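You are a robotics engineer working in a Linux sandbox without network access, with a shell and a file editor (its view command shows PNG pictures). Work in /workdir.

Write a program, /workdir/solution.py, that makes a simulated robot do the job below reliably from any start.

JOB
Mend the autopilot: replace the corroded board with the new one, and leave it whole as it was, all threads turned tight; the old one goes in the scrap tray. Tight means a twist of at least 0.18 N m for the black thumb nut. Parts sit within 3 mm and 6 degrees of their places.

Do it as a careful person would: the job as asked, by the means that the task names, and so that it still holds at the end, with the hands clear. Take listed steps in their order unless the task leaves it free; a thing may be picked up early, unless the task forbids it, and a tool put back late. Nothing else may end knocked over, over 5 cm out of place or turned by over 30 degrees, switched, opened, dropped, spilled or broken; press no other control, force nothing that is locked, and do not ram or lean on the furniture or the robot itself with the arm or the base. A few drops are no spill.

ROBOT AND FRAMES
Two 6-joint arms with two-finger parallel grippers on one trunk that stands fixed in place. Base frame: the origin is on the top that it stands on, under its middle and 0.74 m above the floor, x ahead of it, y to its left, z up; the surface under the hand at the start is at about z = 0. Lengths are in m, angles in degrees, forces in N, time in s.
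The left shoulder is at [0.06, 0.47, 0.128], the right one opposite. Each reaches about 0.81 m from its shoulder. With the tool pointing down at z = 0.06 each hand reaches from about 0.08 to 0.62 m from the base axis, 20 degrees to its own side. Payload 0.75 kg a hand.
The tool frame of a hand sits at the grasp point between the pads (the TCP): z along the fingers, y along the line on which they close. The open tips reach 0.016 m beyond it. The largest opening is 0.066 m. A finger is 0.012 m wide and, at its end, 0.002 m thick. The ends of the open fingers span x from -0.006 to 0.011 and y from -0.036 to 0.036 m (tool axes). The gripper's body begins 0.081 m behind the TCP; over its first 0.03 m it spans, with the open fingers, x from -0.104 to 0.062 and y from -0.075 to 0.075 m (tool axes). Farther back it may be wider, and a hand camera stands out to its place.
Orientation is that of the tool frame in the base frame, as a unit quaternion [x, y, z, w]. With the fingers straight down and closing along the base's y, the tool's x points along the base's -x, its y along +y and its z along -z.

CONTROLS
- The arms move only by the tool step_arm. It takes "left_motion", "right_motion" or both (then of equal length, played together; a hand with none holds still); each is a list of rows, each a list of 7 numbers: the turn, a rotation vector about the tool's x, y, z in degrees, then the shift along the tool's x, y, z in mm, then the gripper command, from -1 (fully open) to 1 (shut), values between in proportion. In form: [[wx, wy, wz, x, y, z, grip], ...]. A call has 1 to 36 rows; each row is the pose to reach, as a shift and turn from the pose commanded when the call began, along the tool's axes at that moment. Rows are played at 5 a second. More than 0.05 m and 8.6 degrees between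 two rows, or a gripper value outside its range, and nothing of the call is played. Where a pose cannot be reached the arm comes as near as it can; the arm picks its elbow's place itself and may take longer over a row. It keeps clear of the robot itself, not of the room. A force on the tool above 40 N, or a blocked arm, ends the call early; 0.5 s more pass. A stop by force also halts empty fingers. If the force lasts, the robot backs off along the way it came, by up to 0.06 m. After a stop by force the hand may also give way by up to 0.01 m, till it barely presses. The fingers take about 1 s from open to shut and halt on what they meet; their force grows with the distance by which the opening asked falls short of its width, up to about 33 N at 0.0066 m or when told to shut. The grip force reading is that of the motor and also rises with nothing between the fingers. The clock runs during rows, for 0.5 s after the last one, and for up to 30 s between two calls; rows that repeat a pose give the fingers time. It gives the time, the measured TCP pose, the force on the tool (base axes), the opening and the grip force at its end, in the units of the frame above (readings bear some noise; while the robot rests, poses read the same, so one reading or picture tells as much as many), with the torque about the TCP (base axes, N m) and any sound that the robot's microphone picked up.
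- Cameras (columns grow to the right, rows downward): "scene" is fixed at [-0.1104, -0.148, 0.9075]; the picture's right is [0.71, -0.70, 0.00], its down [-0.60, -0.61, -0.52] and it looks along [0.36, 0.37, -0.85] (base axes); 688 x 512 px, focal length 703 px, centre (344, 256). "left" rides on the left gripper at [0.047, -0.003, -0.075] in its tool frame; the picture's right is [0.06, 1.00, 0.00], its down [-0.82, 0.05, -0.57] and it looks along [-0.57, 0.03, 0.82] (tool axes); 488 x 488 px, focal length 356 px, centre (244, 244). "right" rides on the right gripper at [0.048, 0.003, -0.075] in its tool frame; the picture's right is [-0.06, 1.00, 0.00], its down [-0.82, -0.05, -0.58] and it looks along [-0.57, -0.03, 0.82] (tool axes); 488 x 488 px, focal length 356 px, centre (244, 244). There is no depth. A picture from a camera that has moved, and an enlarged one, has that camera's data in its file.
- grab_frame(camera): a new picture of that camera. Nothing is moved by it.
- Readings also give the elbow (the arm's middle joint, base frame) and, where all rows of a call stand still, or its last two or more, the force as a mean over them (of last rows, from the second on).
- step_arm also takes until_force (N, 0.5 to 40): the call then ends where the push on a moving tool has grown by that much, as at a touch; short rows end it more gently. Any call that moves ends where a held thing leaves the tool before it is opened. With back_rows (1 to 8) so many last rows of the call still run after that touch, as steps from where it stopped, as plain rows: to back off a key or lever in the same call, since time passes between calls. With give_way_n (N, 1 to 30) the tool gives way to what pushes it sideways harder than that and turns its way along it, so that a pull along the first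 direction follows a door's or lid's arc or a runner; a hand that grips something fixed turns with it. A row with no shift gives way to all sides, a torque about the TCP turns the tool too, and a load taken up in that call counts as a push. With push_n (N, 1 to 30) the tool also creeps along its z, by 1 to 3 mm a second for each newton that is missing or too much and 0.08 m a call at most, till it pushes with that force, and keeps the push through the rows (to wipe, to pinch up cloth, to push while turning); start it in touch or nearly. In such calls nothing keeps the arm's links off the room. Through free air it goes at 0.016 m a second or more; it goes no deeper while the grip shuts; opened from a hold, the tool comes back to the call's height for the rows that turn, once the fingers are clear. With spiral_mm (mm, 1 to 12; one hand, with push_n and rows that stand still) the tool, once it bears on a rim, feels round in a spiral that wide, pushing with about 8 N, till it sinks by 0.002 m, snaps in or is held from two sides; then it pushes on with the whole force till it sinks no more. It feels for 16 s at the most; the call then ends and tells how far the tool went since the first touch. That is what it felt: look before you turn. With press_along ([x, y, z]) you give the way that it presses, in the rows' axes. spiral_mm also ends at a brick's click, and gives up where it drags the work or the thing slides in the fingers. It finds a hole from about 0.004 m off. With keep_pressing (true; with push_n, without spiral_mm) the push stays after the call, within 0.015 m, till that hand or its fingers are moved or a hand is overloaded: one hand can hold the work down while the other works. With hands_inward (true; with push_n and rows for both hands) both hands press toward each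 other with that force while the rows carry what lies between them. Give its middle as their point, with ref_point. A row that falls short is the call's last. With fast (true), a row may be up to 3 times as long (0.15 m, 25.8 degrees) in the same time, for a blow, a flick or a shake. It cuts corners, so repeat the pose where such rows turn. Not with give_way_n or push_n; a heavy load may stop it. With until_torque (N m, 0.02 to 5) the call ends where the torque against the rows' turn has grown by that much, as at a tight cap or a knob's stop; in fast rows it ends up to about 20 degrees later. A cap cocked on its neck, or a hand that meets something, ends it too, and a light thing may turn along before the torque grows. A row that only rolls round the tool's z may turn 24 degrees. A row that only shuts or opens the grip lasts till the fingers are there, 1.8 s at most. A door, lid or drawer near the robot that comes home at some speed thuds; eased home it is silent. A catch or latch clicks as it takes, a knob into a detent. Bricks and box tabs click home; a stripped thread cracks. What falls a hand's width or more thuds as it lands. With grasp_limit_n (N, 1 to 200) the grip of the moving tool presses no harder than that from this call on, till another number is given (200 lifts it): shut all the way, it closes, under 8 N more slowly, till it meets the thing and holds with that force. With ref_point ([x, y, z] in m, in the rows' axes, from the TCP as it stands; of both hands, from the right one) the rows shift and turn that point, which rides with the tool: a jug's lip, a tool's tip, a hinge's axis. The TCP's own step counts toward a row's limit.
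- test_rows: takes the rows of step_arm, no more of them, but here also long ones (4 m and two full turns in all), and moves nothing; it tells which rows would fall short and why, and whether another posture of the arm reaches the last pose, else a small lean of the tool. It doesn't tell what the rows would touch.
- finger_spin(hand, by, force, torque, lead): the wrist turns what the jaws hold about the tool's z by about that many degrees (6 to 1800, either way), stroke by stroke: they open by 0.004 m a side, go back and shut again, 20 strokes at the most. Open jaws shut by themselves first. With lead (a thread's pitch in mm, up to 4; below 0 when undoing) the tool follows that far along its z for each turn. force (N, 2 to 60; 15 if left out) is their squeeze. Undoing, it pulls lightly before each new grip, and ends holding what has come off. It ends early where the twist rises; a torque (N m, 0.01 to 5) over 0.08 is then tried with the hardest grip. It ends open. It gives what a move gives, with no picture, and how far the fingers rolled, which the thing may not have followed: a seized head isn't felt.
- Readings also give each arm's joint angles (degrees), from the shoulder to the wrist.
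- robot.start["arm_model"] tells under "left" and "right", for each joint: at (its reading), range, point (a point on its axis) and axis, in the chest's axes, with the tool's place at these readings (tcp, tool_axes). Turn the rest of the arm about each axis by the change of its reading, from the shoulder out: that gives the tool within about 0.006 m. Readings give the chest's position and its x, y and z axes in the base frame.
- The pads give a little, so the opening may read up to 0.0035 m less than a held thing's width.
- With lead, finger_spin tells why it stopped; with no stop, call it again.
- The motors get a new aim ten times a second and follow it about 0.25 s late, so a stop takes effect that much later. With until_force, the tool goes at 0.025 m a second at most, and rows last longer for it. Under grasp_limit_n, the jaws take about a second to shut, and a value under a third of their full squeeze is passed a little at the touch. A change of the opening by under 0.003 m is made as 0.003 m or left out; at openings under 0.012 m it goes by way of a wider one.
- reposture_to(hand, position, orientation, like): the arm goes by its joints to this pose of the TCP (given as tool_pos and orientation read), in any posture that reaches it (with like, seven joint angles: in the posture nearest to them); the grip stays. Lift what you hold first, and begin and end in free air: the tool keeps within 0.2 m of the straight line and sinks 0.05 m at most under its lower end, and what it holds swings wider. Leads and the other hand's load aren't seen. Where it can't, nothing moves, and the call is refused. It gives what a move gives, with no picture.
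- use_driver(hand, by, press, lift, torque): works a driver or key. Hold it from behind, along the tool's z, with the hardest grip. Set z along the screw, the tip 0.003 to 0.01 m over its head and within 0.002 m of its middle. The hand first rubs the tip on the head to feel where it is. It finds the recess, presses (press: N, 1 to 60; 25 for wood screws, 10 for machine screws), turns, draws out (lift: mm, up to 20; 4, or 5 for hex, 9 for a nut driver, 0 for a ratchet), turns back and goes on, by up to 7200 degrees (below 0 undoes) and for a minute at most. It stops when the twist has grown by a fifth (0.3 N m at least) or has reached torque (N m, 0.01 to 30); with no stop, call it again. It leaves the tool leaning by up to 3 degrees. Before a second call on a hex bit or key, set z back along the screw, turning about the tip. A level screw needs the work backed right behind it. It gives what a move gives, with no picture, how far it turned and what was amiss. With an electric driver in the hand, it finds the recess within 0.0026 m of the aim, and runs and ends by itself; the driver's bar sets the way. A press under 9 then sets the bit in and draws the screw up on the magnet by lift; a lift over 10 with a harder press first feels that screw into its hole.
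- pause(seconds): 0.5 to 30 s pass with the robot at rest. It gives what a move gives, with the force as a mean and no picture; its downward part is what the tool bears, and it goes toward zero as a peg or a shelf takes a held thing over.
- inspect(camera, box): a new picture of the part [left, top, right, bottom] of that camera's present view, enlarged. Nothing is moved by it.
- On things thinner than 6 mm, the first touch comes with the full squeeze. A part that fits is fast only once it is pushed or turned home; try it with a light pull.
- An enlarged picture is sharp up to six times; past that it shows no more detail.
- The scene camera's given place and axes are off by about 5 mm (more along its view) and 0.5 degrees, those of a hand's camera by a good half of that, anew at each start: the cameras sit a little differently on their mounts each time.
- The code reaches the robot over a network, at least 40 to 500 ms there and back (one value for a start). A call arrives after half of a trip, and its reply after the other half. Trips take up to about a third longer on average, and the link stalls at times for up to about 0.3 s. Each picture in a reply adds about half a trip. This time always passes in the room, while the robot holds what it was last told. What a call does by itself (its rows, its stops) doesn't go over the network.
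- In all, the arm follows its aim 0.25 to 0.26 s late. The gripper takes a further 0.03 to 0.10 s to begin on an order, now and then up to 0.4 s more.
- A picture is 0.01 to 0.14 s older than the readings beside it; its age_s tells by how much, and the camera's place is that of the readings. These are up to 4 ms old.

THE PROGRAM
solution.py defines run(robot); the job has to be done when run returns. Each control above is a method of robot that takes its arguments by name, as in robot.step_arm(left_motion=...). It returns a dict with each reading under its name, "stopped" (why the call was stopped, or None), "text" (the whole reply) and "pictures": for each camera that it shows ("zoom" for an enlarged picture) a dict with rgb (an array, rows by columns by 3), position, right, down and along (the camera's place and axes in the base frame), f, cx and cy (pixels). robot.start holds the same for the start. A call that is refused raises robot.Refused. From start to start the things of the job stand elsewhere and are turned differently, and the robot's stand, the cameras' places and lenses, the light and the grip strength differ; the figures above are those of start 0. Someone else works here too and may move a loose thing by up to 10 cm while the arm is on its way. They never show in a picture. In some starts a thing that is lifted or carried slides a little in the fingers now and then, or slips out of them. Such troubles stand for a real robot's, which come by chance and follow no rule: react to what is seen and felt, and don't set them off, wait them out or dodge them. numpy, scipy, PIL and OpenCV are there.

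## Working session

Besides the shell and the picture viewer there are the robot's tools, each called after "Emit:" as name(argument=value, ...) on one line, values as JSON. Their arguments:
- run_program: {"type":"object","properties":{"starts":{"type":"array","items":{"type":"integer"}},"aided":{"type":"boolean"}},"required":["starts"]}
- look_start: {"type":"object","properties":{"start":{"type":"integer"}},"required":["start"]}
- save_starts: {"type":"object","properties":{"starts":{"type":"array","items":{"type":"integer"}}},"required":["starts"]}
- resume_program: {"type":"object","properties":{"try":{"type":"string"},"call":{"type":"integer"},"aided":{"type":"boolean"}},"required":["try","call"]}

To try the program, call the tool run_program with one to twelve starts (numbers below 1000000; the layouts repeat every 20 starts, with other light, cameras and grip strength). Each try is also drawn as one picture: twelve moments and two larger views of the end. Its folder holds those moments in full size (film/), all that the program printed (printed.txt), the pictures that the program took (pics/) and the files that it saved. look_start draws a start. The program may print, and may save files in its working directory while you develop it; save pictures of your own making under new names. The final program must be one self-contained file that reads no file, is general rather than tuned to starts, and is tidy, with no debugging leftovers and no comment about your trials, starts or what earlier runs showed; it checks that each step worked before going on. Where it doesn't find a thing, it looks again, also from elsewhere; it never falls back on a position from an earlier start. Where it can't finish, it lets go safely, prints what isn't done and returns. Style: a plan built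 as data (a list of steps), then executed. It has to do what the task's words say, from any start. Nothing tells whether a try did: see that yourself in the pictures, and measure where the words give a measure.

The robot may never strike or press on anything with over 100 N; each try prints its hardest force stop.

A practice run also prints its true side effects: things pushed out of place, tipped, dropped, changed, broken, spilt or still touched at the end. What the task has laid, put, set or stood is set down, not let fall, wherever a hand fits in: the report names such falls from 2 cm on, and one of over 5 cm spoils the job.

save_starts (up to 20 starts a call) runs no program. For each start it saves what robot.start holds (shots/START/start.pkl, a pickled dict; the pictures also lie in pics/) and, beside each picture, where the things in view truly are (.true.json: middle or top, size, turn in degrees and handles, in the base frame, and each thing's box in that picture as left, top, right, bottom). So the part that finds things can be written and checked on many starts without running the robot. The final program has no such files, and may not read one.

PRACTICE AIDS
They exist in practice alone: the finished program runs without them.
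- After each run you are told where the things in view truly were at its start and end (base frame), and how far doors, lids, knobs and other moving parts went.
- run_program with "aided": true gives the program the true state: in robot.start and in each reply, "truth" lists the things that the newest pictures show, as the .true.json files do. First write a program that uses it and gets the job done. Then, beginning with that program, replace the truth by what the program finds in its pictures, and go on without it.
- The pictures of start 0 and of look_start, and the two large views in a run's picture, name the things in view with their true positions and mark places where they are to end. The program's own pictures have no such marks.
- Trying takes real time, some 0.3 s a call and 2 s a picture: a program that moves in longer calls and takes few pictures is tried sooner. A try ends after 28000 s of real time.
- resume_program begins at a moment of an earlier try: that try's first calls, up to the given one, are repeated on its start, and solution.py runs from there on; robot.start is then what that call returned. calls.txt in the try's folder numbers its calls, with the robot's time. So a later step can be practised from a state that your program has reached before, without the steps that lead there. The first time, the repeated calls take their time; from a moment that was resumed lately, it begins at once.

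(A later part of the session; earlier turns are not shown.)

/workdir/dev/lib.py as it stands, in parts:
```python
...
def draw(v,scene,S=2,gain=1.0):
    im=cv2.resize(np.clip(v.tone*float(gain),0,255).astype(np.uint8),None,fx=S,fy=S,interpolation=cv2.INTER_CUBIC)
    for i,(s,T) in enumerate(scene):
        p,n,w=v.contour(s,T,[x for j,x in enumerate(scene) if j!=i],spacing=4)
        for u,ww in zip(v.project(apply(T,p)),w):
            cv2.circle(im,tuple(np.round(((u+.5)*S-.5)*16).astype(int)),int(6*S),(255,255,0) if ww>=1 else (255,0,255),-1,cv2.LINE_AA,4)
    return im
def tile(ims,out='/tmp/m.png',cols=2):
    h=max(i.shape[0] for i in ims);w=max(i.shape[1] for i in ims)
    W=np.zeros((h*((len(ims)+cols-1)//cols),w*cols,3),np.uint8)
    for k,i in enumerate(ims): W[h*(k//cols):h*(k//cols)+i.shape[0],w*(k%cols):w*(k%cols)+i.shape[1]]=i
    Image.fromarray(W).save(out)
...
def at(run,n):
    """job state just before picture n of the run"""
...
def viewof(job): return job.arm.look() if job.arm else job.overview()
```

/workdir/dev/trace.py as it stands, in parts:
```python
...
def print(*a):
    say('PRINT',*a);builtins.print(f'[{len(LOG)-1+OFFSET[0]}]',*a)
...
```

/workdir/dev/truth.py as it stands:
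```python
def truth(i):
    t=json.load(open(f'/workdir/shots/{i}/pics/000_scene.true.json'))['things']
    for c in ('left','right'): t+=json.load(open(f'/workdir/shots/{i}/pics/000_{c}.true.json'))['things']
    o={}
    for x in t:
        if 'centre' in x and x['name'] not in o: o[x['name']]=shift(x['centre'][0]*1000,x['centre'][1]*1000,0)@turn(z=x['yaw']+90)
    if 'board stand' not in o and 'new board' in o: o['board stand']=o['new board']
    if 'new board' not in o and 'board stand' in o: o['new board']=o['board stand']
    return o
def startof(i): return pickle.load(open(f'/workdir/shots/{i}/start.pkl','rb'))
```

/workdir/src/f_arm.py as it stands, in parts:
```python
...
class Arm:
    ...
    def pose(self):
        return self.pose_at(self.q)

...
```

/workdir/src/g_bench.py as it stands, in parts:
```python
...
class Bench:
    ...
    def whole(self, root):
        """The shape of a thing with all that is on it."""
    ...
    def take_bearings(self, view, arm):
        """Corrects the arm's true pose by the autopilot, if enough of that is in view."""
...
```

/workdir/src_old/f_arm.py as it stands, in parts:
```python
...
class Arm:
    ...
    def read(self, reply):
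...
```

```bash
cd /workdir/runs; sed -n '/STEP 7/,/\[226\]/p' 020_start45/trace.txt | cut -c1-200; echo; sed -n '/STEP 11/,/STEP 12/p' 020_start42/trace.txt | grep -v bearings | cut -c1-170 | head -70
```

```text
[145] STEP 7 pick out the corroded board t 356.4 wall 376
[146]   choose old board left lean 15 yaw 0
[148]   bearings left True 0.76,0.72/512 [-0.1  0.3 -0.2  0.  -0.3 -0. ] at [341.6 151.4 177.6]
[148] STEP 8 put the corroded board in the tray t 364.7 wall 386
[149]   choose old board left lean 15 yaw 0
[150]   bearings left True 0.75,0.69/501 [-0.  -0.1  0.  -0.  -0.1  0. ] at [341.6 151.3 177.7]
[153]   bearings left True 0.71,0.67/462 [-0.1  0.4 -0.3  0.  -0.1 -0. ] at [363.3 149.6 114.7]
[155]   lift old board miss [ 0.3  0.  -1.9 -0.2 -0.1 -0.2] op 10.9
[156]     ! ['heard: pop']
[158]   hold old board 0.71,0.62/138 [-0.8  0.1  1.2 -0.1 -0.9 -0.2] err [-1.3 -0.9 -2.3] yaw -0 tilt 0
[158]   find tray left True 0.91,0.72/118 0.90,0.61/116 0.23,0.19/38 0.27,0.18/41 agr 0.90 [256.2 366.4   0. ] -25 moved [1.7 1.7 0.3] err [ 0.8 -0.2 -0.5] yaw 1 tilt 0
[162]     ! ['stopped in row 13 (left hand): the force on the tool changed by as much as was asked; the commanded pose now l']
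[162]   lower from [-0.5 -0.8 44.9 -0.1  0.1 -0.4] to [ 1.8 -0.7 -0.1 -0.3 -0.5  0.2] push 1.1
[167]   find tray left True 0.82,0.71/220 0.50,0.33/153 0.38,0.17/119 0.26,0.25/70 agr 1.00 [258.4 366.2   0. ] -26 moved [ 2.2 -0.2 -0.3] err [ 3.   0.6 -0.5] yaw 0 tilt 0
[167]   seat old board 0.78,0.67/88 [-0.2 -0.3 -0.2  0.2  0.2  0. ] err [ 1.  -0.4  0. ] yaw 0 tilt 0
[167] STEP 9 see which way round the new board stands t 405.2 wall 441
[168]   choose new board left lean 45 yaw 15
[171]   find stand left True 0.85,0.81/151 0.85,0.81/153 0.26,0.26/44 0.18,0.13/31 agr 0.62 [275.9 -73.3   0. ] 15 moved [ 2.2 -1.9 -0. ] err [ 2.6 -0.9 -0.5] yaw 0 tilt 0
[171] STEP 10 plug in the new board t 418.4 wall 459
[172]   choose new board left lean 53 yaw 15
[174]   find stand left True 0.83,0.79/117 agr 0.50 [275.5 -73.4   0. ] 15 moved [-0.4 -0.1 -0. ] err [ 2.2 -1.  -0.5] yaw 0 tilt 0
[177]   find stand left True 0.83,0.79/130 agr 1.00 [273.9 -73.4   0. ] 15 moved [-1.7 -0.1 -0. ] err [ 0.5 -1.  -0.5] yaw 0 tilt 0
[180]   lift new board miss [ 0.   0.2 -3.5  0.  -0.  -0.3] op 10.9
[183]   hold new board 0.79,0.64/100 [ 6.9 -0.3 -4.1 -0.1  6.2 -0.3] err [-3.5 -0.5 -3.5] yaw 0 tilt 1
[183]   bearings left False  [ 0.  0.  0.  0.  0. -0.] at [357.3 148.6 167.9]
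[185]   hold new board 0.80,0.60/98 [ 0.2 -0.  -0.6 -0.1  0.1 -0.2] err [-3.7 -1.2 -3.1] yaw 0 tilt 6
[185]   bearings left True 0.75,0.70/254 [ 0.8  1.2 -1.1  0.3 -0.4 -0.1] at [357.5 150.7 109.7]
[187]   lower from [-0.3 -0.5 16.5 -0.3 -0.1 -0.1] to [ 0.1 -2.2  2.9 -0.3 -1.1 -0.4] push 12.9
[188]   press 14 [-1.9, -1.4, 13.6] [-0.2  0.   0.   0.2 -0.  -0.3]
[189]   press 20 [-5.1, 1.8, 18.5] [-3.4 -0.6 -2.   0.5  0.3 -0.4]
[190]   press 26 [-1.3, -1.6, 24.8] [-2.2  0.4 -1.7  0.2  0.2 -0.4]
[191]   press 31 [0.4, -5.9, 29.4] [-0.1 -0.  -0.3  0.5 -0.3 -0.5]
[192]   press 35 [2.6, -2.9, 30.4] [-0.4  1.7 -3.9  0.2  0.6 -0.4]
[192] PRINT   the new board doesn't snap in
[195]   hold new board 0.81,0.75/100 [-2.2  0.3  1.1 -0.5 -0.7  0.1] err [-3.5 -0.2 -7.7] yaw 0 tilt 12
[195]   bearings left False  [ 0.  0.  0.  0. -0. -0.] at [357.2 149.4 167.8]
[197]   hold new board 0.80,0.70/99 [-0.2  0.1  0.2 -0.  -0.1  0.1] err [-3.8  0.1 -7.3] yaw 0 tilt 11
[197]   bearings left True 0.74,0.68/250 [ 0.6  0.2  0.8 -0.1 -0.1 -0. ] at [356.7 150.  108.1]
[199]   lower from [ 0.  -0.9 15.2 -0.1  0.1 -0.2] to [ 0.7 -0.8 -0.8 -0.1 -0.2 -0.1] push 7.3
[200]   press 14 [-0.1, -3.0, 11.5] [-2.1 -0.1 -1.7  0.2  0.1 -0.3]
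[201]   press 20 [0.9, -3.2, 18.3] [-0.   0.   0.1  0.2 -0.  -0.4]
[202]   press 26 [3.2, -4.7, 23.3] [-0.1 -0.4 -0.3  0.2 -0.  -0.6]
[203]   press 31 [2.1, -4.8, 25.9] [-0.9  1.8 -4.   0.4  0.5 -0.7]
[204]   press 35 [1.8, -4.2, 31.8] [-0.1  0.  -0.   0.1 -0.1 -0.2]
[204] PRINT   the new board doesn't snap in
[207]   hold new board 0.74,0.69/99 [-2.3 -0.5 -2.6 -0.8  0.2 -0.5] err [-5.7 -1.1 -8. ] yaw -1 tilt 14
[207]   bearings left False  [ 0.  0.  0. -0. -0. -0.] at [420.2 -61.8 113.3]
[211]   lower from [ 0.5 -0.3 44.8 -0.1  0.  -0.2] to [ 0.  -1.1 -2.2 -0.1  0.   0.1] push 2.5
[216]   find new board left False 0.09,0.09/7
[216] PRINT   the new board isn't where it was
[222]   bearings right True 0.72,0.68/67 [ 4.3 -2.8  4.2  0.1 -0.2 -0.1] at [ 363.1 -140.9  294.7]
[222]   find new board right True 0.55,0.52/40 0.48,0.40/35 0.48,0.45/36 0.56,0.51/41 agr 0.57 [423.2 -40.3   0. ] -1 moved [-6.8 19.7 -0.5] err [-10.2   0.1  28. ] yaw 0 tilt 88
[222]   choose new board left lean 45 yaw -1
[225]   find new board left False 0.25,0.20/24
[225] PRINT   the new board isn't where it was
[230]   bearings right True 0.77,0.75/271 [ 0.9  0.2 -0.6 -0.1 -0.  -0.1] at [ 387.5 -164.   288.1]
[230]   find new board right True 0.50,0.46/37 0.45,0.42/36 0.43,0.41/35 0.39,0.37/32 agr 0.36 [434.8 -44.7   0. ] 0 moved [11.7 -4.5  0.4] err [ 1.5 -4.3 28. ] yaw 1 tilt 88
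[230]   choose new board left lean 45 yaw 0
[233]   find new board left False 0.21,0.15/19
[233] PRINT   the new board isn't where it was
[238]   bearings right True 0.78,0.75/101 [-0.4  0.7  0.5  0.4  0.  -0. ] at [ 313.2 -100.3  292.5]
[238]   find new board right True 0.54,0.46/38 0.43,0.42/27 0.47,0.44/38 0.38,0.35/24 agr 0.43 [414.3 -26.4   0. ] -1 moved [-20.5  18.4  -0.6] err [-19.  14.  28.] yaw 0 tilt 88
[238]   choose new board left lean 38 yaw -1
[241]   find new board left False 0.40,0.38/39 0.28,0.28/30 0.26,0.23/33 0.26,0.25/27
[241] PRINT   the new board isn't where it was
[246]   bearings right True 0.78,0.76/177 [-0.4  0.5  0.1  0.1 -0.1 -0.1] at [ 337.9 -119.2  289. ]
[246]   find new board right True 0.52,0.35/38 0.43,0.39/25 0.41,0.34/31 0.41,0.40/31 agr 0.64 [416.4 -36.7   0. ] -2 moved [  2.  -10.4  -1.5] err [-17.    3.6  28. ] yaw -1 tilt 88
[246]   choose new board left lean 38 yaw -2
[249]   find new board left False 0.39,0.38/37 0.31,0.31/38 0.28,0.26/28 0.59,0.55/46
[249] PRINT   the new board isn't where it was
[254]   bearings right True 0.76,0.75/270 [ 0.2 -0.   0.  -0.   0.1  0. ] at [ 382.3 -158.8  288.6]
[254]   find new board right True 0.56,0.52/45 0.41,0.39/32 0.40,0.39/33 0.36,0.29/30 agr 0.64 [433.8 -44.2   0. ] -1 moved [17.4 -7.4  1.3] err [ 0.4 -3.8 28. ] yaw 0 tilt 88
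[254]   choose new board left lean 45 yaw -1
[257]   find new board left False 0.20,0.15/18
[257] PRINT   the new board isn't where it was
[262]   bearings right True 0.77,0.71/95 [-0.   0.  -0.   0.   0.  -0.1] at [ 312.5 -101.9  290.8]
[262]   find new board right True 0.42,0.38/26 0.43,0.42/36 0.37,0.36/24 0.51,0.40/32 agr 0.80 [417.5 -23.    0. ] -2 moved [-16.3  21.1  -0.7] err [-15.9  17.3  28. ] yaw -1 tilt 88
[263] PRINT STOPPED 8 tries have failed

[192] STEP 11 put the bar back t 443.0 wall 496
[193]   choose bar right lean 20 yaw 90
[195]   find bar right True 0.84,0.79/168 0.71,0.20/134 0.84,0.79/166 0.49,0.04/97 agr 1.00 [ 460.2 -238.5    0. ] 0 moved [-0.1  0.3  0.1] err [-1.9 -0.6  0. ] yaw -1 ti
[198]   find bar right True 0.79,0.78/271 0.68,0.20/193 0.79,0.78/271 0.25,0.03/62 agr 1.00 [ 460.5 -239.2    0. ] 0 moved [ 0.2 -0.7  0. ] err [-1.7 -1.3  0. ] yaw -1 ti
[200]   lift bar miss [-1.2  0.6 -1.6  0.1  0.1  0.4] op 14.7
[203]   hold bar 0.81,0.80/325 [ 1.1  0.  -0.6  0.  -0.2  0.1] err [ 0.3 -1.8  0.6] yaw -1 tilt 0
[205]   hold bar 0.81,0.81/329 [ 0.3  0.  -0.2 -0.  -0.1 -0. ] err [ 0.7 -2.4  1.3] yaw -1 tilt 0
[209]     ! ['stopped in row 7 (right hand): the force on the tool changed by as much as was asked; the commanded pose now l']
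[209]   lower from [-1.  -0.2 33.7 -0.2  0.   0.1] to [-0.6 -1.  25.8  0.3 -0.4  0. ] push -1.4
[211]   hold bar 0.80,0.79/319 [-0.5 -0.   0.2 -0.1  0.6 -0.2] err [-0.3 -1.9  0.5] yaw -1 tilt 0
[215]     ! ['stopped in row 8 (right hand): the force on the tool changed by as much as was asked; the commanded pose now l']
[215]   lower from [-1.8  1.3 34.9  0.4  0.2  0.5] to [-0.2  5.  27.   2.3 -1.   0.4] push -0.7
[217]   hold bar 0.82,0.81/336 [ 0.5  0.  -0.4 -0.1  2.2 -0.2] err [ 0.2 -2.4  0.8] yaw -1 tilt 2
[219]     ! ['stopped in row 7 (right hand): the force on the tool changed by as much as was asked; the commanded pose now l']
[219]   lower from [-0.5  0.1 33.1  0.1  0.  -0. ] to [-1.2 -1.4 25.6  0.8 -0.   0.2] push -1.9
[221]   hold bar 0.81,0.80/341 [ 0.7 -0.  -0.5 -0.1  1.  -0.1] err [ 0.2 -2.8  0.9] yaw -1 tilt 1
[224]     ! ['stopped in row 8 (right hand): the force on the tool changed by as much as was asked; the commanded pose now l']
[224]   lower from [-0.2  0.9 33.6 -0.2 -0.3  0.2] to [-0.4 -1.1 26.1  0.1 -0.1  0.2] push -0.3
[226]   hold bar 0.82,0.81/339 [-0.5 -0.   0.3 -0.   0.9  0.1] err [ 0.4 -2.6  0.7] yaw -1 tilt 1
[228]     ! ['stopped in row 9 (right hand): the force on the tool changed by as much as was asked; the commanded pose now l']
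[228]   lower from [-0.1  0.9 35.1  0.  -0.1 -0.1] to [-0.4  4.  27.   1.9 -0.7  0.2] push -0.6
[228] PRINT   the bar won't go down into its place
[231]   hold bar 0.81,0.80/348 [ 0.6 -0.  -0.5  0.   1.8 -0. ] err [-0.  -2.7  0.6] yaw -1 tilt 2
[233]   hold bar 0.82,0.81/351 [-0. -0. -0.  0.  0. -0.] err [-0.4 -2.1  1.1] yaw -1 tilt 0
[237]     ! ['stopped in row 8 (right hand): the force on the tool changed by as much as was asked; the commanded pose now l']
[237]   lower from [-0.5  1.1 34.9  0.2 -0.4 -0. ] to [ 0.8  3.8 27.2  2.1 -1.2 -0.2] push -1.3
[239]   hold bar 0.80,0.79/344 [ 0.2  0.  -0.2 -0.   2.2 -0.1] err [-0.3 -2.9  0.4] yaw -1 tilt 2
[241]     ! ['stopped in row 9 (right hand): the force on the tool changed by as much as was asked; the commanded pose now l']
[241]   lower from [-0.  -0.2 35.4 -0.  -0.2  0.1] to [ 2.1  5.6 26.7  2.5 -1.4 -0. ] push 0.4
[243]   hold bar 0.81,0.79/358 [ 0.4  0.  -0.4 -0.1  2.3  0.1] err [ 0.4 -3.2  0.4] yaw -1 tilt 3
[247]     ! ['stopped in row 8 (right hand): the force on the tool changed by as much as was asked; the commanded pose now l']
[247]   lower from [ 0.6 -1.9 33.5 -0.  -0.   0.1] to [ 3.   3.3 26.4  2.3 -0.9 -0.2] push -0.1
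[249]   hold bar 0.79,0.78/353 [ 0.4 -0.  -0.5 -0.   2.  -0. ] err [-0.3 -3.6  1. ] yaw -1 tilt 3
[251]     ! ['stopped in row 7 (right hand): the force on the tool changed by as much as was asked; the commanded pose now l']
[251]   lower from [-0.4  0.7 34.9  0.1 -0.1  0.4] to [-0.3 -0.3 24.4  0.9 -0.6  0.6] push -0.8
[253]   hold bar 0.78,0.77/357 [ 0.5  0.  -0.5 -0.   1.   0.1] err [-0.6 -4.2  0.7] yaw -0 tilt 1
[257]   lower from [-0.2 -0.8 34.  -0.1 -0.3 -0. ] to [ 1.1  4.2 14.3  2.1 -0.8 -0. ] push 14.6
[257] PRINT   the bar won't go down into its place
[260]   hold bar 0.76,0.75/321 [-2.3  0.   1.6  0.1 -8.4  0.3] err [-1.6 -2.7 -0. ] yaw -0 tilt 8
[262]   lower from [-0.7  0.1 44.9 -0.2 -0.1  0.1] to [-0.  -0.1  0.3  0.4  0.2 -0.1] push 7.8
[267]   find bar right True 0.83,0.82/224 0.53,0.08/100 0.75,0.25/191 0.76,0.29/192 agr 1.00 [ 459.5 -238.9    0. ] 0 moved [-0.5  1.1 -0.3] err [-1.7 -1.   0. ] yaw -0 t
[267]   choose bar right lean 20 yaw 90
[269]   find bar right True 0.84,0.81/166 0.72,0.22/133 0.50,0.04/102 agr 1.00 [ 459.5 -239.1    0. ] 0 moved [ 0.1 -0.1 -0. ] err [-1.7 -1.2  0. ] yaw -0 tilt 0
[272]   find bar right True 0.79,0.78/272 0.52,0.04/128 0.79,0.78/271 0.22,0.02/52 agr 1.00 [ 459.5 -239.6    0. ] 0 moved [-0.  -0.5  0. ] err [-1.7 -1.7  0. ] yaw -0 ti
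[274]   lift bar miss [-0.1  1.2 -1.1  0.1 -0.1  0.9] op 15.0
[277]   hold bar 0.81,0.80/327 [ 0.6  0.  -0.3  0.1 -0.1  0.5] err [ 0.1 -2.3  1.1] yaw -0 tilt 0
[279]   hold bar 0.80,0.79/328 [ 0.5  0.  -0.3 -0.  -0.1 -0.1] err [ 0.7 -1.9  1.1] yaw -1 tilt 0
[280]     ! ['stopped in row 7 (right hand): the force on the tool changed by as much as was asked; the commanded pose now l']
[280]   lower from [-0.5 -0.1 34.3  0.3 -0.2 -0.1] to [-0.8 -1.6 25.4  0.4 -0.6  0. ] push -0.6
[282]   hold bar 0.81,0.80/326 [-0.2 -0.   0.1 -0.1  0.7 -0.2] err [ 0.4 -2.5  1. ] yaw -0 tilt 1
[284]     ! ['stopped in row 8 (right hand): the force on the tool changed by as much as was asked; the commanded pose now l']
[284]   lower from [-0.3 -0.2 35.2  0.4 -0.2  0.2] to [ 0.4  0.1 27.   1.2 -0.7  0.2] push -0.9
[286]   hold bar 0.80,0.79/325 [ 0.3 -0.  -0.3 -0.2  0.8 -0.4] err [ 0.3 -2.2  0.5] yaw -1 tilt 1
[290]     ! ['stopped in row 8 (right hand): the force on the tool changed by as much as was asked; the commanded pose now l']
[290]   lower from [ 0.7 -0.2 33.3  0.   0.1  0.1] to [ 2.9  3.  27.3  1.7 -0.8 -0. ] push -0.5
[292]   hold bar 0.81,0.80/332 [ 0.4 -0.  -0.3 -0.1  1.6 -0.2] err [-0.  -2.8  1.2] yaw -1 tilt 2
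[296]     ! ['stopped in row 7 (right hand): the force on the tool changed by as much as was asked; the commanded pose now l']
[296]   lower from [-1.   0.4 33.4  0.   0.1  0. ] to [-0.8 -0.7 24.4  0.4 -0.1  0.3] push -1.2
[298]   hold bar 0.82,0.81/335 [-0.1 -0.   0.1  0.1  0.6  0.1] err [ 0.  -2.5  0.4] yaw -1 tilt 0
[302]     ! ['stopped in row 8 (right hand): the force on the tool changed by as much as was asked; the commanded pose now l']
[302]   lower from [-0.1 -0.2 32.2 -0.1  0.4 -0.1] to [ 1.   4.1 27.3  2.  -0.7 -0.1] push -0.2
[302] PRINT   the bar won't go down into its place
[305]   hold bar 0.81,0.80/344 [ 0.7 -0.  -0.6  0.   1.8 -0.1] err [-0.2 -2.7  0.7] yaw -1 tilt 2
[307]   hold bar 0.84,0.83/350 [-0.4  0.   0.2 -0.   0.1  0. ] err [ 0.2 -2.6  0.6] yaw -1 tilt 0
[310]     ! ['stopped in row 7 (right hand): the force on the tool changed by as much as was asked; the commanded pose now l']
[310]   lower from [-1.  -0.  33.1  0.   0.4  0.1] to [ 1.5  4.1 27.4  1.8 -0.4 -0.2] push -1.5
[312]   hold bar 0.81,0.80/341 [ 0.3  0.  -0.2 -0.1  1.6 -0. ] err [-0.3 -3.   1. ] yaw -1 tilt 2
[315]     ! ['stopped in row 8 (right hand): the force on the tool changed by as much as was asked; the commanded pose now l']
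[315]   lower from [-0.3  0.2 35.3  0.2  0.2  0.4] to [ 1.   4.5 27.4  2.3 -0.9  0.4] push -0.2
[317]   hold bar 0.82,0.81/361 [ 0.8  0.  -0.8 -0.1  2.  -0. ] err [ 0.2 -3.2  1.7] yaw -1 tilt 3
```

```bash
cd /workdir; cat > /tmp/a.py <<'E'
exec(open('/workdir/dev/lib.py').read())
ims=[]
for run,n in (('020_start45',185),('020_start45',197),('020_start42',205),('020_start42',221)):
    j=at(run,n);v=viewof(j);B=j.bench;a=j.arm
    B.take_bearings(v,a);v.blockers=v.blockers[:1]
    im=draw(v,[(a.load.shape,a.pose@a.hold),(B.whole(B.autopilot),B.autopilot.pose)],S=1.5,gain=1.3)
    ims.append(im)
tile(ims)
E
OMP_NUM_THREADS=1 python3 /tmp/a.py; sed -n '/STEP 11/,/\[222\]/p' runs/020_start42/trace.txt | grep bearings;  sed -n '/\[317\]/,/STEP 12/p' runs/020_start42/trace.txt | cut -c1-150; head -3 runs/020_start42/trace.txt
```

```text
[203]   bearings right True 0.81,0.75/356 [ 0.  -0.2  0.3 -0.  -0.  -0. ] at [350.6 -12.9 159.5]
[205]   bearings right True 0.76,0.66/361 [-0.1  0.2 -0.2  0.   0.  -0. ] at [348.8  -7.8 140.8]
[231]   bearings right True 0.82,0.74/300 [ 0.1 -0.   0.5  0.  -0.   0. ] at [349.   -9.9 163.4]
[233]   bearings right True 0.78,0.73/346 [ 0.  -0.3 -0.4 -0.1 -0.1  0. ] at [347.8 -10.9 141. ]
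[260]   bearings right False  [ 0.  0.  0. -0.  0.  0.] at [ 460.5 -238.4   62.9]
[277]   bearings right True 0.81,0.74/346 [ 0.  -0.1  0.1 -0.  -0.  -0. ] at [349.4 -11.3 162.6]
[279]   bearings right True 0.80,0.72/377 [-0.1 -0.2 -0.1 -0.   0.   0. ] at [347.8  -9.5 140.3]
[305]   bearings right True 0.81,0.73/323 [-0.   0.2  0.1  0.  -0.  -0. ] at [350.  -12.  161.9]
[307]   bearings right True 0.78,0.70/352 [-0.1 -0.2  0.2  0.  -0.   0. ] at [348.3  -9.1 139.9]
[331]   bearings right True 0.74,0.72/501 [-0.2  0.4 -0.5 -0.  -0.3 -0. ] at [347.4 -13.7 164.5]
[343]   bearings left True 0.79,0.69/235 [-1.  -0.9 -0.9  0.2  0.2 -0.4] at [113.2 250.8 290.5]
[353]   bearings left False  [ 0.  0.  0.  0. -0. -0.] at [345.4 -11.3 240.9]
[366]   bearings left True 0.79,0.77/286 [ 0.   0.4 -0.1  0.1 -0.  -0. ] at [347.2 -13.1 185.9]
[379]   bearings right True 0.68,0.65/241 [ 0.1  0.7  0.   0.   0.  -0.1] at [345.9 -87.7 165. ]
[381]   bearings right True 0.65,0.63/241 [-0.1  0.2  0.   0.   0.   0. ] at [345.8 -88.9 145.4]
[423]   bearings right True 0.71,0.69/248 [ 0.2  0.4 -0.  -0.  -0.1  0.2] at [346.2 -87.2 192.3]
[435]   bearings left True 0.70,0.68/263 [ 0.1  0.3 -0.   0.   0.  -0. ] at [349.1  66.3 163.5]
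[437]   bearings left True 0.71,0.69/277 [ 0.2  0.2  0.  -0.   0.   0.1] at [349.5  64.  146. ]
[481]   bearings left True 0.80,0.68/260 [ 0.4  0.2  0.8 -0.  -0.1 -0.2] at [348.4  67.7 187.4]
[317]   hold bar 0.82,0.81/361 [ 0.8  0.  -0.8 -0.1  2.  -0. ] err [ 0.2 -3.2  1.7] yaw -1 tilt 3
[321]     ! ['stopped in row 8 (right hand): the force on the tool changed by as much as was asked; the commanded pose now l']
[321]   lower from [ 1.3 -0.9 32.8  0.1  0.1 -0.1] to [ 3.5  3.4 27.2  2.5 -1.1 -0.5] push 0.5
[323]   hold bar 0.79,0.79/349 [-0.  -0.  -0.1 -0.1  2.2 -0.2] err [ 0.4 -3.4  1.5] yaw -1 tilt 3
[326]   lower from [ 0.5 -0.5 34.1  0.3  0.2 -0.2] to [ 0.4 -0.4  0.   0.4  0.   0.1] push 11.1
[331]   bearings right True 0.74,0.72/501 [-0.2  0.4 -0.5 -0.  -0.3 -0. ] at [347.4 -13.7 164.5]
[331]   seat bar 0.81,0.80/244 [ 0.1 -1.2  1.9 -0.6 -0.3  0. ] err [-1.  -1.  -0.3] yaw -1 tilt 0
[331] STEP 12 put the cover back t 690.4 wall 748
[0] STEP 0 find the things t 0.0 wall 4
[0]   find autopilot scene False 0.51,0.39/142 0.49,0.36/134
[0]   find leaflet scene True 0.55,0.42/230 0.55,0.43/227 0.48,0.43/197 agr 0.95 [659.1  89.5   0. ] -8 moved  err [  -6.9  -13.5 -133. ] yaw -1 tilt 0
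```

View /tmp/m.png

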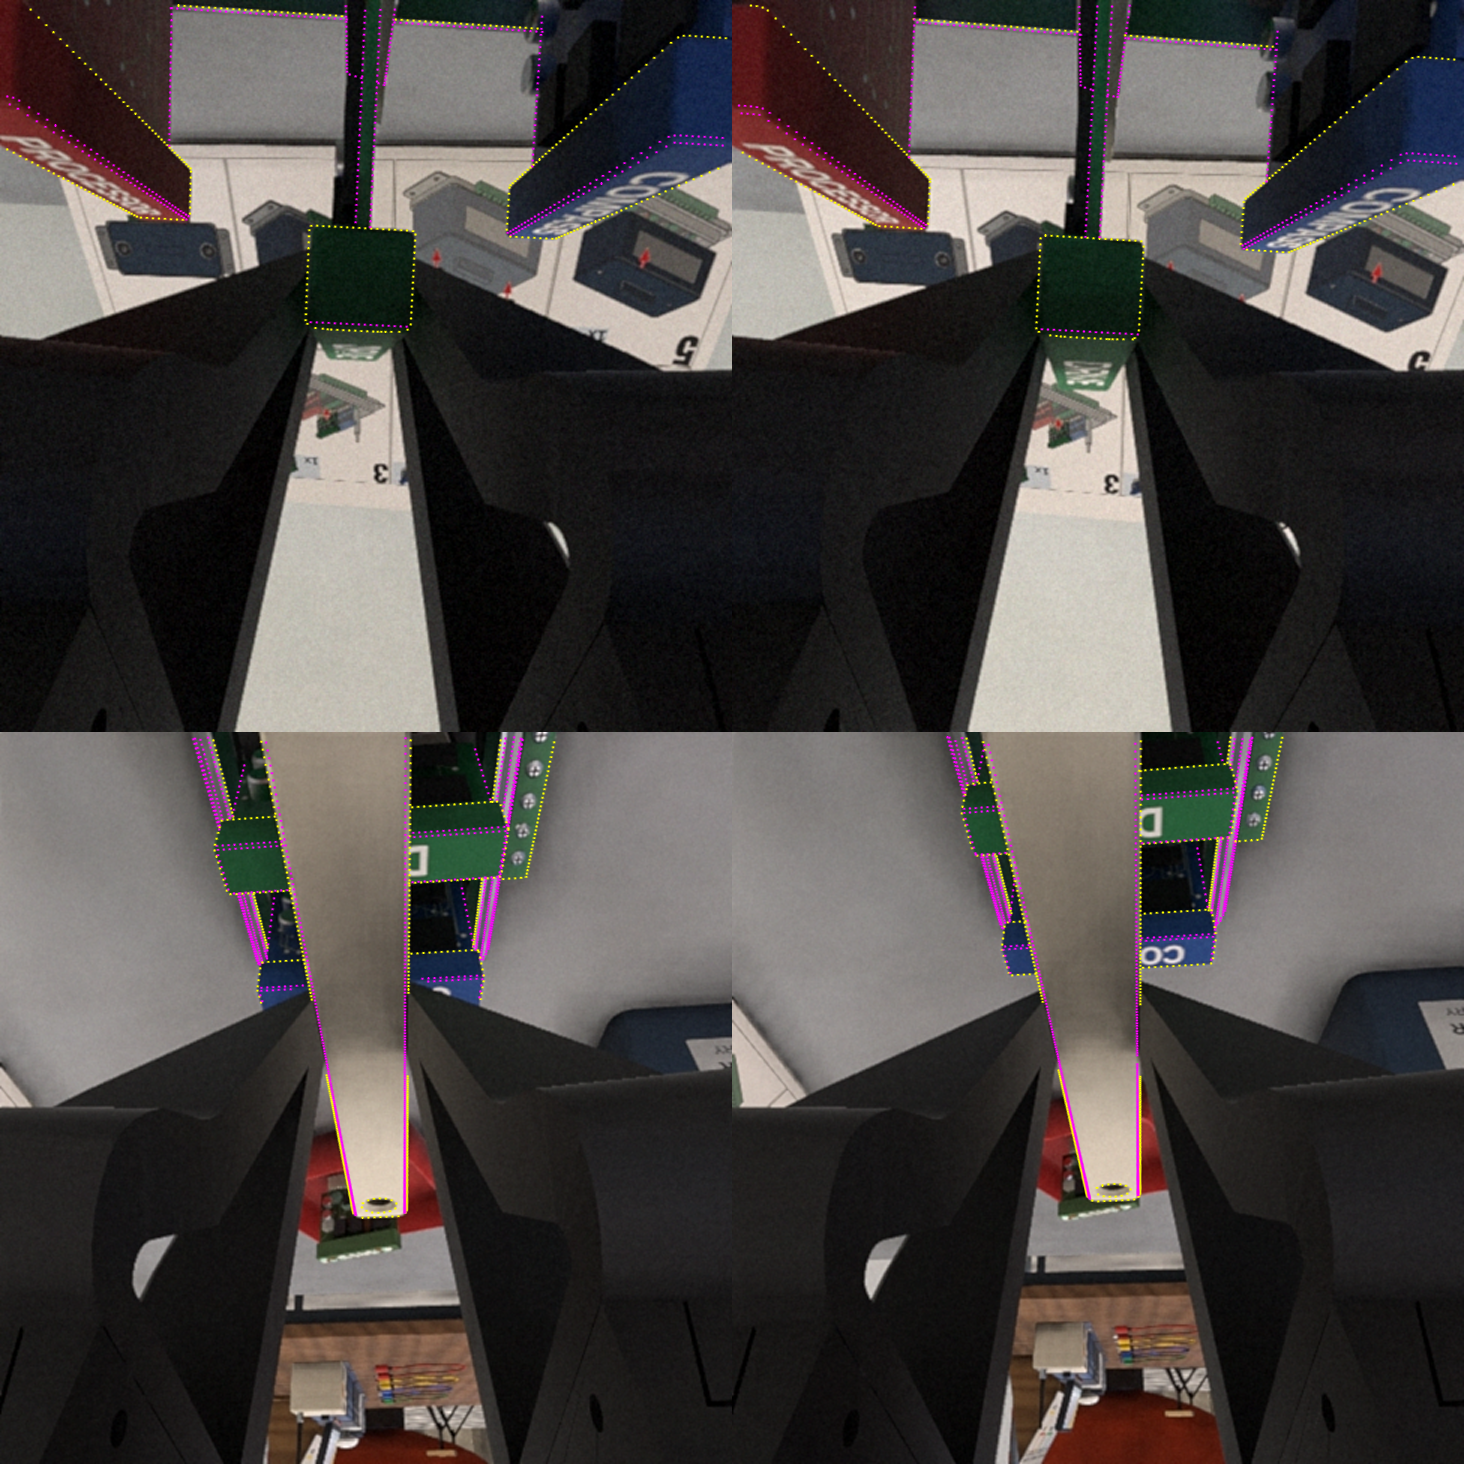

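```bash
cd /workdir; cat > dev/holds.py <<'E'
import re,glob,sys,numpy as np
def vec(s): return np.array([float(x) for x in s.split()])
for d in sorted(sum((glob.glob(f'runs/{r}_*') for r in sys.argv[1:]),[])):
    f=d+'/trace.txt' if glob.glob(d+'/trace.txt') else d+'/printed.txt'
    lean=0;k=0;miss=None
    for l in open(f):
        m=re.search(r'choose .* lean (-?\d+)',l)
        if m: lean=int(m[1])
        m=re.search(r' lift .* miss \[(.*?)\]',l)
        if m: k=0;miss=vec(m[1])
        m=re.search(r'\[(\d+)\]\s+hold (.*?) (\d\.\d\d,.*?) \[(.*?)\] err \[(.*?)\] yaw (\S+) tilt (\S+)',l)
        if m:
            k+=1;c,e=vec(m[4]),vec(m[5])
            big=np.abs(c[:3]).max()>3 or abs(c[4])>2.5 or np.abs(e).max()>3.2 or int(m[7])>3
            if big and not('nut' in m[2] and c[2]<0 and int(m[1])<120 and abs(c[0])<2) and k<=2: print(d[-2:],m[1],m[2],'lean',lean,'look',k,m[3],'change',c[[0,2,4]],'err',e,'tilt',m[7])
E
python3 dev/holds.py 018 019 020
```

```text
20 114 cover lean 40 look 1 0.78,0.51/256 change [ 1.2 -0.8  0. ] err [4.1 0.1 0.4] tilt 0
20 153 old board lean 15 look 1 0.77,0.63/112 change [ 0.2  7.5 -1.5] err [-2.2  0.7 -0.9] tilt 0
27 112 cover lean 30 look 1 0.62,0.55/277 change [ 3.1  8.  -0.1] err [-2.2  0.4  0.1] tilt 1
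22 112 cover lean 20 look 1 0.73,0.71/249 change [0.2 0.1 0.1] err [-3.2 -3.3  1.6] tilt 0
25 113 cover lean 40 look 1 0.79,0.56/371 change [ 3.2  7.6 -0.5] err [-1.7 -1.   5.3] tilt 0
25 132 bar lean 0 look 1 0.67,0.66/250 change [-3.9  1.   1.5] err [-1.1 -3.3  0.9] tilt 1
28 94 right nut lean 0 look 1 0.70,0.65/76 change [ 2.1 -2.9  2.6] err [-1.4  0.2  1.8] tilt 2
29 120 cover lean 20 look 1 0.73,0.72/231 change [-0.8  0.1  0.1] err [ 3.7  1.8 -0.3] tilt 1
29 142 bar lean 10 look 1 0.74,0.73/316 change [-3.   0.8  1. ] err [-2.  -3.9 -1.1] tilt 1
30 134 bar lean 10 look 1 0.80,0.79/332 change [ 1.4 -0.3 -0.1] err [ 0.3 -4.1 -2.1] tilt 1
31 118 cover lean 0 look 1 0.72,0.70/223 change [0.1 0.3 0.1] err [ 1.9  3.7 -0.9] tilt 1
31 137 bar lean 10 look 1 0.79,0.78/315 change [-2.   0.9  0.8] err [ 3.4  5.1 -0.7] tilt 0
33 146 bar lean 10 look 1 0.86,0.85/270 change [2.2 7.1 0.4] err [ 1.8 -1.6 -0.3] tilt 1
36 113 cover lean 10 look 1 0.74,0.72/234 change [0.1 0.2 0. ] err [-2.5  1.6 -3.3] tilt 1
39 102 right nut lean 0 look 1 0.76,0.68/81 change [ 2.9 -4.3  2.2] err [-1.5  2.4 -0.2] tilt 0
40 159 old board lean 15 look 1 0.76,0.65/137 change [-0.8  1.1 -0.7] err [ 3.5  2.1 -0.4] tilt 0
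41 99 right nut lean 0 look 1 0.67,0.61/73 change [ 2.7 -3.5  2.1] err [ 0.2 -1.  -0.5] tilt 0
42 159 old board lean 23 look 1 0.71,0.70/122 change [-0.6  0.3 -0.5] err [ 3.5 -0.3 -2.1] tilt 0
43 173 old board lean 15 look 1 0.75,0.58/119 change [-0.   4.1 -1.2] err [ 0.8 -0.1  0.8] tilt 1
43 197 new board lean 15 look 1 0.79,0.77/115 change [1.9 5.1 0.5] err [-0.7  0.2 -0.2] tilt 1
44 116 cover lean 40 look 1 0.88,0.63/381 change [4.8 4.7 0.5] err [-0.5 -0.4 -0.6] tilt 0
44 137 bar lean 10 look 1 0.77,0.76/309 change [ 0.1 -0.3  0.3] err [ 0.8  3.6 -2.6] tilt 1
44 159 old board lean 15 look 1 0.76,0.62/129 change [-0.6  4.  -1.3] err [ 1.   1.3 -0.6] tilt 0
45 116 cover lean 40 look 1 0.84,0.53/283 change [-1.7  1.3 -0.2] err [-0.5 -1.9  3.3] tilt 1
45 136 bar lean 0 look 1 0.73,0.72/271 change [-2.8  0.9  1.2] err [-0.9 -5.   1. ] tilt 0
45 183 new board lean 53 look 1 0.79,0.64/100 change [ 6.9 -4.1  6.2] err [-3.5 -0.5 -3.5] tilt 1
45 185 new board lean 53 look 2 0.80,0.60/98 change [ 0.2 -0.6  0.1] err [-3.7 -1.2 -3.1] tilt 6
47 135 bar lean 0 look 1 0.76,0.57/288 change [ 1.9 -0.6 -0.3] err [-5.  -1.2 -0.3] tilt 0
49 115 cover lean 20 look 1 0.78,0.69/292 change [ 0.5  0.1 -0. ] err [-3.4 -1.5 -1.1] tilt 1
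49 225 cover lean 20 look 1 0.74,0.67/272 change [ 2.   5.3 -0. ] err [-0.1 -0.8  0.1] tilt 0
50 145 bar lean 20 look 1 0.79,0.77/350 change [ 0.2 -0.4 -0.1] err [ 2.7 -4.3 -0.8] tilt 1
```

```bash
cd /workdir; cat > dev/puts.py <<'E'
import re,glob,sys,numpy as np
np.set_printoptions(precision=1,suppress=True)
def vec(s): return np.array([float(x) for x in s.split()])
what=sys.argv[1];step={'bar':'put the bar back','new board':'plug in','cover':'put the cover back'}[what]
for d in sorted(sum((glob.glob(f'runs/{r}_*') for r in sys.argv[2:]),[])):
    f=d+'/trace.txt' if glob.glob(d+'/trace.txt') else d+'/printed.txt'
    on=False;out=''
    for l in open(f):
        if 'STEP' in l: on=step in l
        if not on: continue
        m=re.search(r'choose .* (left|right) lean (-?\d+)',l)
        if m: out=f'{d[-2:]} {m[1][0]} lean {m[2]:>3}'
        m=re.search(r'hold .*? \[(.*?)\] err \[(.*?)\] yaw (\S+) tilt (\S+)',l)
        if m: out+=f' | ch {vec(m[1])[[0,2,4]]} err {vec(m[2])} t{m[4]}'
        m=re.search(r'lower from \[(.*?)\] to \[(.*?)\]',l)
        if m: print(out,'->',vec(m[2])[:3]);break
E
python3 dev/puts.py bar 018 019 020; python3 dev/puts.py 'new board' 018 019 020
```

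```text
20 l lean  10 | ch [-0.9  2.7  0.6] err [ 0.2 -0.4  0.8] t0 | ch [-0.1  0.  -0. ] err [-0.6 -0.6  0.3] t0 -> [ 0.2 -0.7  0.4]
27 r lean   0 | ch [-0.8  1.   0.5] err [ 0.1 -0.1  1.2] t0 | ch [-0.4  0.   0.3] err [ 0.1 -0.5  1.2] t1 -> [0.4 0.1 1.1]
34 l lean   0 | ch [-1.  -0.1  0.5] err [0.1 0.3 1.4] t0 | ch [-0.4  0.1  0.1] err [-0.1  0.7  1.3] t0 -> [0.6 0.2 0.8]
21 l lean  10 | ch [ 0.2 -0.7  0.2] err [-0.   1.1  1.2] t0 | ch [ 0.1 -0.  -0. ] err [0.2 0.5 1. ] t0 -> [-0.5  0.   0.6]
22 r lean  20 | ch [ 0.8 -0.4 -0.1] err [-0.7 -0.7  0.5] t0 | ch [ 0.2 -0.2 -0. ] err [ 0.2 -1.9  0.5] t0 -> [-1.3 -1.  25.1]
25 l lean   0 | ch [-1.  -0.2  1. ] err [ 0.1 -1.8  0.6] t0 | ch [ 0. -0. -0.] err [-0.2 -1.8  1. ] t1 -> [ 0.  -1.2  0.1]
29 l lean  10 | ch [-0.6  0.1  0.7] err [-0.2 -0.2  0.1] t0 | ch [ 0.5 -0.1 -0.2] err [-0.2 -0.3  0.7] t0 -> [ 0.5 -1.1  0.5]
30 r lean  10 | ch [ 0.  -0.1  0.1] err [ 0.5 -1.5  0.5] t0 | ch [-0.3  0.1  0.1] err [-0.5 -0.7  0.8] t0 -> [ 0.5 -0.4  0.3]
31 r lean  10 | ch [ 1.  -0.2 -0.1] err [-0.4 -0.9  1. ] t0 | ch [ 0.2 -0.1 -0. ] err [ 0.  -1.4  1. ] t1 -> [-0.1 -0.7  0.6]
32 r lean  10 | ch [ 0.2 -0.3  0.3] err [-0.2 -0.8  0.8] t0 | ch [-0.1 -0.   0.1] err [-0.2 -0.8  1.3] t0 -> [0.3 0.2 0.3]
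33 r lean  10 | ch [ 0.3 -0.2  0.1] err [ 0.6 -0.1  0.7] t0 | ch [ 0. -0.  0.] err [-0.  -0.5  0.3] t0 -> [-0.2 -0.5 20.2]
36 r lean  10 | ch [ 1.3 -0.5 -0.1] err [ 0.5 -1.1  0.4] t0 | ch [ 0.2 -0.  -0.1] err [ 0.6 -1.4  1.2] t0 -> [ 0.  -0.3  0.6]
39 r lean  20 | ch [ 1.6 -0.8 -0. ] err [ 0.1 -0.4 -0.2] t0 | ch [ 0.1 -0.1 -0. ] err [-0.4 -1.1  0.3] t0 -> [0.2 0.1 0.1]
40 l lean  10 | ch [-0.4  0.1  0.4] err [-0.3  0.1  0.1] t0 | ch [-0.4  0.2  0.1] err [ 0.2 -0.8  0.4] t0 -> [1.  0.1 0. ]
41 r lean  10 | ch [-0.  -0.4  0.4] err [ 0.4 -0.9  0.7] t0 | ch [ 0.2 -0.1 -0.1] err [-0.2 -0.6  1. ] t1 -> [-0.8 -0.9 26.1]
42 r lean  20 | ch [ 1.1 -0.6 -0.2] err [ 0.3 -1.8  0.6] t0 | ch [ 0.3 -0.2 -0.1] err [ 0.7 -2.4  1.3] t0 -> [-0.6 -1.  25.8]
43 r lean  10 | ch [ 0.3 -0.3  0.4] err [-0.3 -0.3  0.2] t0 | ch [ 0. -0. -0.] err [-0.5 -0.1 -0. ] t0 -> [0.3 0.6 0.2]
44 l lean  10 | ch [-0.7  0.3  0.3] err [-0.1  0.2  0.2] t1 | ch [-1.   0.3  0.3] err [ 0.1 -1.4  1. ] t1 -> [ 0.3 -0.6  0.4]
46 r lean  10 | ch [ 0.  -0.5  0.6] err [-0.2  1.3  0.7] t0 | ch [ 0.3 -0.1 -0.1] err [0.1 0.6 0.6] t0 -> [0.2 0.4 0.1]
47 r lean   0 | ch [-0.1 -0.2  0.3] err [-0.5 -0.5  1.3] t0 | ch [-0.1  0.   0.1] err [-0.4 -0.5  1.5] t0 -> [-0.8 -0.2  0.4]
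48 r lean  10 | ch [0.6 0.1 0. ] err [-0.3 -0.6 -0.5] t0 | ch [ 0. -0.  0.] err [ 0.2 -0.5 -0. ] t0 -> [-0.3  0.6 -0. ]
49 r lean  10 | ch [ 0.6 -0.4  0.3] err [ 0.6 -0.6  0.3] t0 | ch [-0.4  0.1  0.1] err [0.1 0.7 0.3] t1 -> [-0.3  0.4 -0.1]
50 r lean  20 | ch [0.2 0.2 0.2] err [-0.1 -0.4  0.2] t0 | ch [ 0. -0. -0.] err [ 0.3 -0.7  0.7] t0 -> [0.1 0.  0.3]
51 r lean   0 | ch [ 1.4 -0.6  0.3] err [ 0.  -0.7  1.1] t0 | ch [ 0.4 -0.1 -0.1] err [-0.  -1.2 -0.1] t1 -> [-0.1 -0.   0.3]
20 r lean  38 | ch [ 0.5 -1.2  0.2] err [-0.5  0.3 -0.7] t1 | ch [-1.   1.2 -0.6] err [1.4 0.1 0.1] t0 -> [ 2.5 -0.1  0.5]
27 r lean   8 | ch [ 1.5 -0.7  0.8] err [-0.8 -0.1 -0. ] t0 | ch [ 0.4 -0.4  0.3] err [-1.8  0.5  0.1] t1 -> [0.2 1.7 1.5]
34 l lean  23 | ch [-0.6  0.7 -0.6] err [ 1.   0.1 -0.4] t0 | ch [ 1.5 -1.4  0.9] err [-0.5 -0.8 -0.2] t1 -> [ 1.4 -0.4  1.2]
21 r lean  23 | ch [-0.2  0.4 -0.3] err [ 0.8 -0.1 -0.8] t0 | ch [ 0.9 -1.4  0.4] err [-0.2 -0.4 -0.2] t0 -> [1.8 0.3 1.2]
22 r lean  23 | ch [-0.3 -0.  -0.2] err [-0.3  0.1 -0.9] t1 | ch [ 1.  -0.9  0.7] err [-0.3  0.1  0.1] t1 -> [ 0.1 -0.   1.2]
25 l lean  53 | ch [-0.5  0.4 -0.4] err [ 0.5 -1.9 -0.2] t0 | ch [-0.2  0.1 -0.2] err [ 0.  -2.  -0.4] t0 -> [ 3.2 -0.1  0.7]
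26 r lean  15 | ch [-0.1  0.2 -0.1] err [-0.4 -0.  -1. ] t1 | ch [ 0.6 -0.6  0.4] err [-0.8  0.3  0.2] t0 -> [ 0.7 -0.2  0.8]
28 r lean  15 | ch [1.5 2.9 0.4] err [-0.2  0.7 -0.2] t1 | ch [ 1.  -1.1  0.7] err [-0.6  0.8  0.7] t1 -> [0.4 0.2 1.8]
29 r lean  15 | ch [ 0.3 -0.5  0.1] err [ 0.1  0.3 -0.1] t0 | ch [ 0.8 -0.7  0.5] err [-0.4  0.2 -0.3] t0 -> [0.5 0.9 1.3]
30 r lean  23 | ch [-0.8  0.8 -0.5] err [-0.   0.3 -1.5] t1 | ch [ 1.5 -1.7  1. ] err [-0.1 -0.5  0. ] t1 -> [0.7 0.2 1.2]
31 r lean   0 | ch [ 0.4  0.1 -0. ] err [-0.6 -0.2 -0.7] t0 | ch [ 0.1 -0.2  0.1] err [0.2 0.1 0.3] t0 -> [1.6 0.7 0.7]
32 r lean  15 | ch [-0.  -0.3  0.2] err [-0.4 -0.1 -1.1] t2 | ch [ 0.9 -0.9  0.6] err [-1.   0.3  0.4] t0 -> [-0.2  0.8 -1.2]
33 r lean  23 | ch [-0.1 -0.2 -0.3] err [ 0.9  0.2 -0.8] t1 | ch [ 0.8 -0.6  0.5] err [ 0.1  0.1 -0.6] t0 -> [ 1.7 -0.2  1. ]
36 r lean  15 | ch [ 0.6 -0.6  0.5] err [-1.  -0.1  0.6] t1 | ch [ 0.1 -0.5  0.1] err [-0.  -0.2  0.7] t0 -> [0.7 1.5 1.5]
39 r lean  15 | ch [ 0.1 -0.2 -0.1] err [-0.4 -0.  -0.3] t1 | ch [ 1.  -0.7  0.8] err [-1.   0.3 -0. ] t0 -> [1.  0.6 1.2]
40 r lean  38 | ch [-0.4  0.1 -0.2] err [-0.5 -0.2 -1. ] t0 | ch [ 0.  -0.1  0. ] err [ 0.2  0.1 -0.1] t0 -> [1.6 0.4 0.6]
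41 r lean  23 | ch [-0.6  0.7 -0.3] err [-0.1  0.3 -1.2] t1 | ch [ 1.4 -2.1  0.7] err [-1.2  0.5  0.3] t0 -> [1.5 1.2 8.2]
42 r lean  23 | ch [-0.7  0.2 -0.2] err [ 0.3 -0.  -1.8] t0 | ch [ 1.4 -1.6  0.9] err [-0.3 -0.2  0.2] t0 -> [1.2 0.3 1.2]
43 r lean  15 | ch [1.9 5.1 0.5] err [-0.7  0.2 -0.2] t1 | ch [ 0.6 -0.6  0.4] err [-1.2 -0.2  0.8] t1 -> [ 0.2 -0.   1.1]
44 r lean  38 | ch [-0.  -0.7 -0. ] err [-1.3 -0.  -0.4] t1 | ch [-0.4  0.6 -0.3] err [ 0.8  0.5 -0.5] t1 -> [1.4 0.6 0.7]
45 l lean  53 | ch [ 6.9 -4.1  6.2] err [-3.5 -0.5 -3.5] t1 | ch [ 0.2 -0.6  0.1] err [-3.7 -1.2 -3.1] t6 -> [ 0.1 -2.2  2.9]
46 r lean  15 | ch [ 0.1 -0.  -0.1] err [ 0.4  0.4 -1.2] t0 | ch [ 1.1 -1.2  0.7] err [-0.5  0.1 -0.3] t0 -> [0.6 0.1 1.7]
47 r lean   8 | ch [ 1.6 -0.5  1. ] err [-1.3 -0.4  0.6] t1 | ch [-0.1 -0.4 -0.1] err [-0.9  0.6  0.9] t1 -> [-0.   1.3  1.2]
48 r lean  15 | ch [ 0.5 -0.1 -0. ] err [ 0.1  0.4 -0. ] t0 | ch [ 1.  -0.9  0.7] err [-0.5  0.5  0.8] t0 -> [0.6 0.1 1. ]
49 r lean  15 | ch [ 0.5 -0.5  0.3] err [-0.2  0.3 -0. ] t0 | ch [ 0.6 -0.5  0.4] err [-0.2  0.2 -0.2] t0 -> [0.6 0.4 1.6]
50 r lean  23 | ch [-0.6  0.7 -0.6] err [ 0.2 -0.1 -2. ] t1 | ch [ 1.6 -1.8  1.1] err [-0.6 -0.6  0.4] t0 -> [ 0.6 -0.6  1.1]
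51 r lean   0 | ch [ 1.7 -0.9  1.4] err [-0.7 -0.6  0.9] t1 | ch [ 0.  -0.3 -0. ] err [-1.3  0.1  0.6] t1 -> [0.9 1.7 1.4]
```

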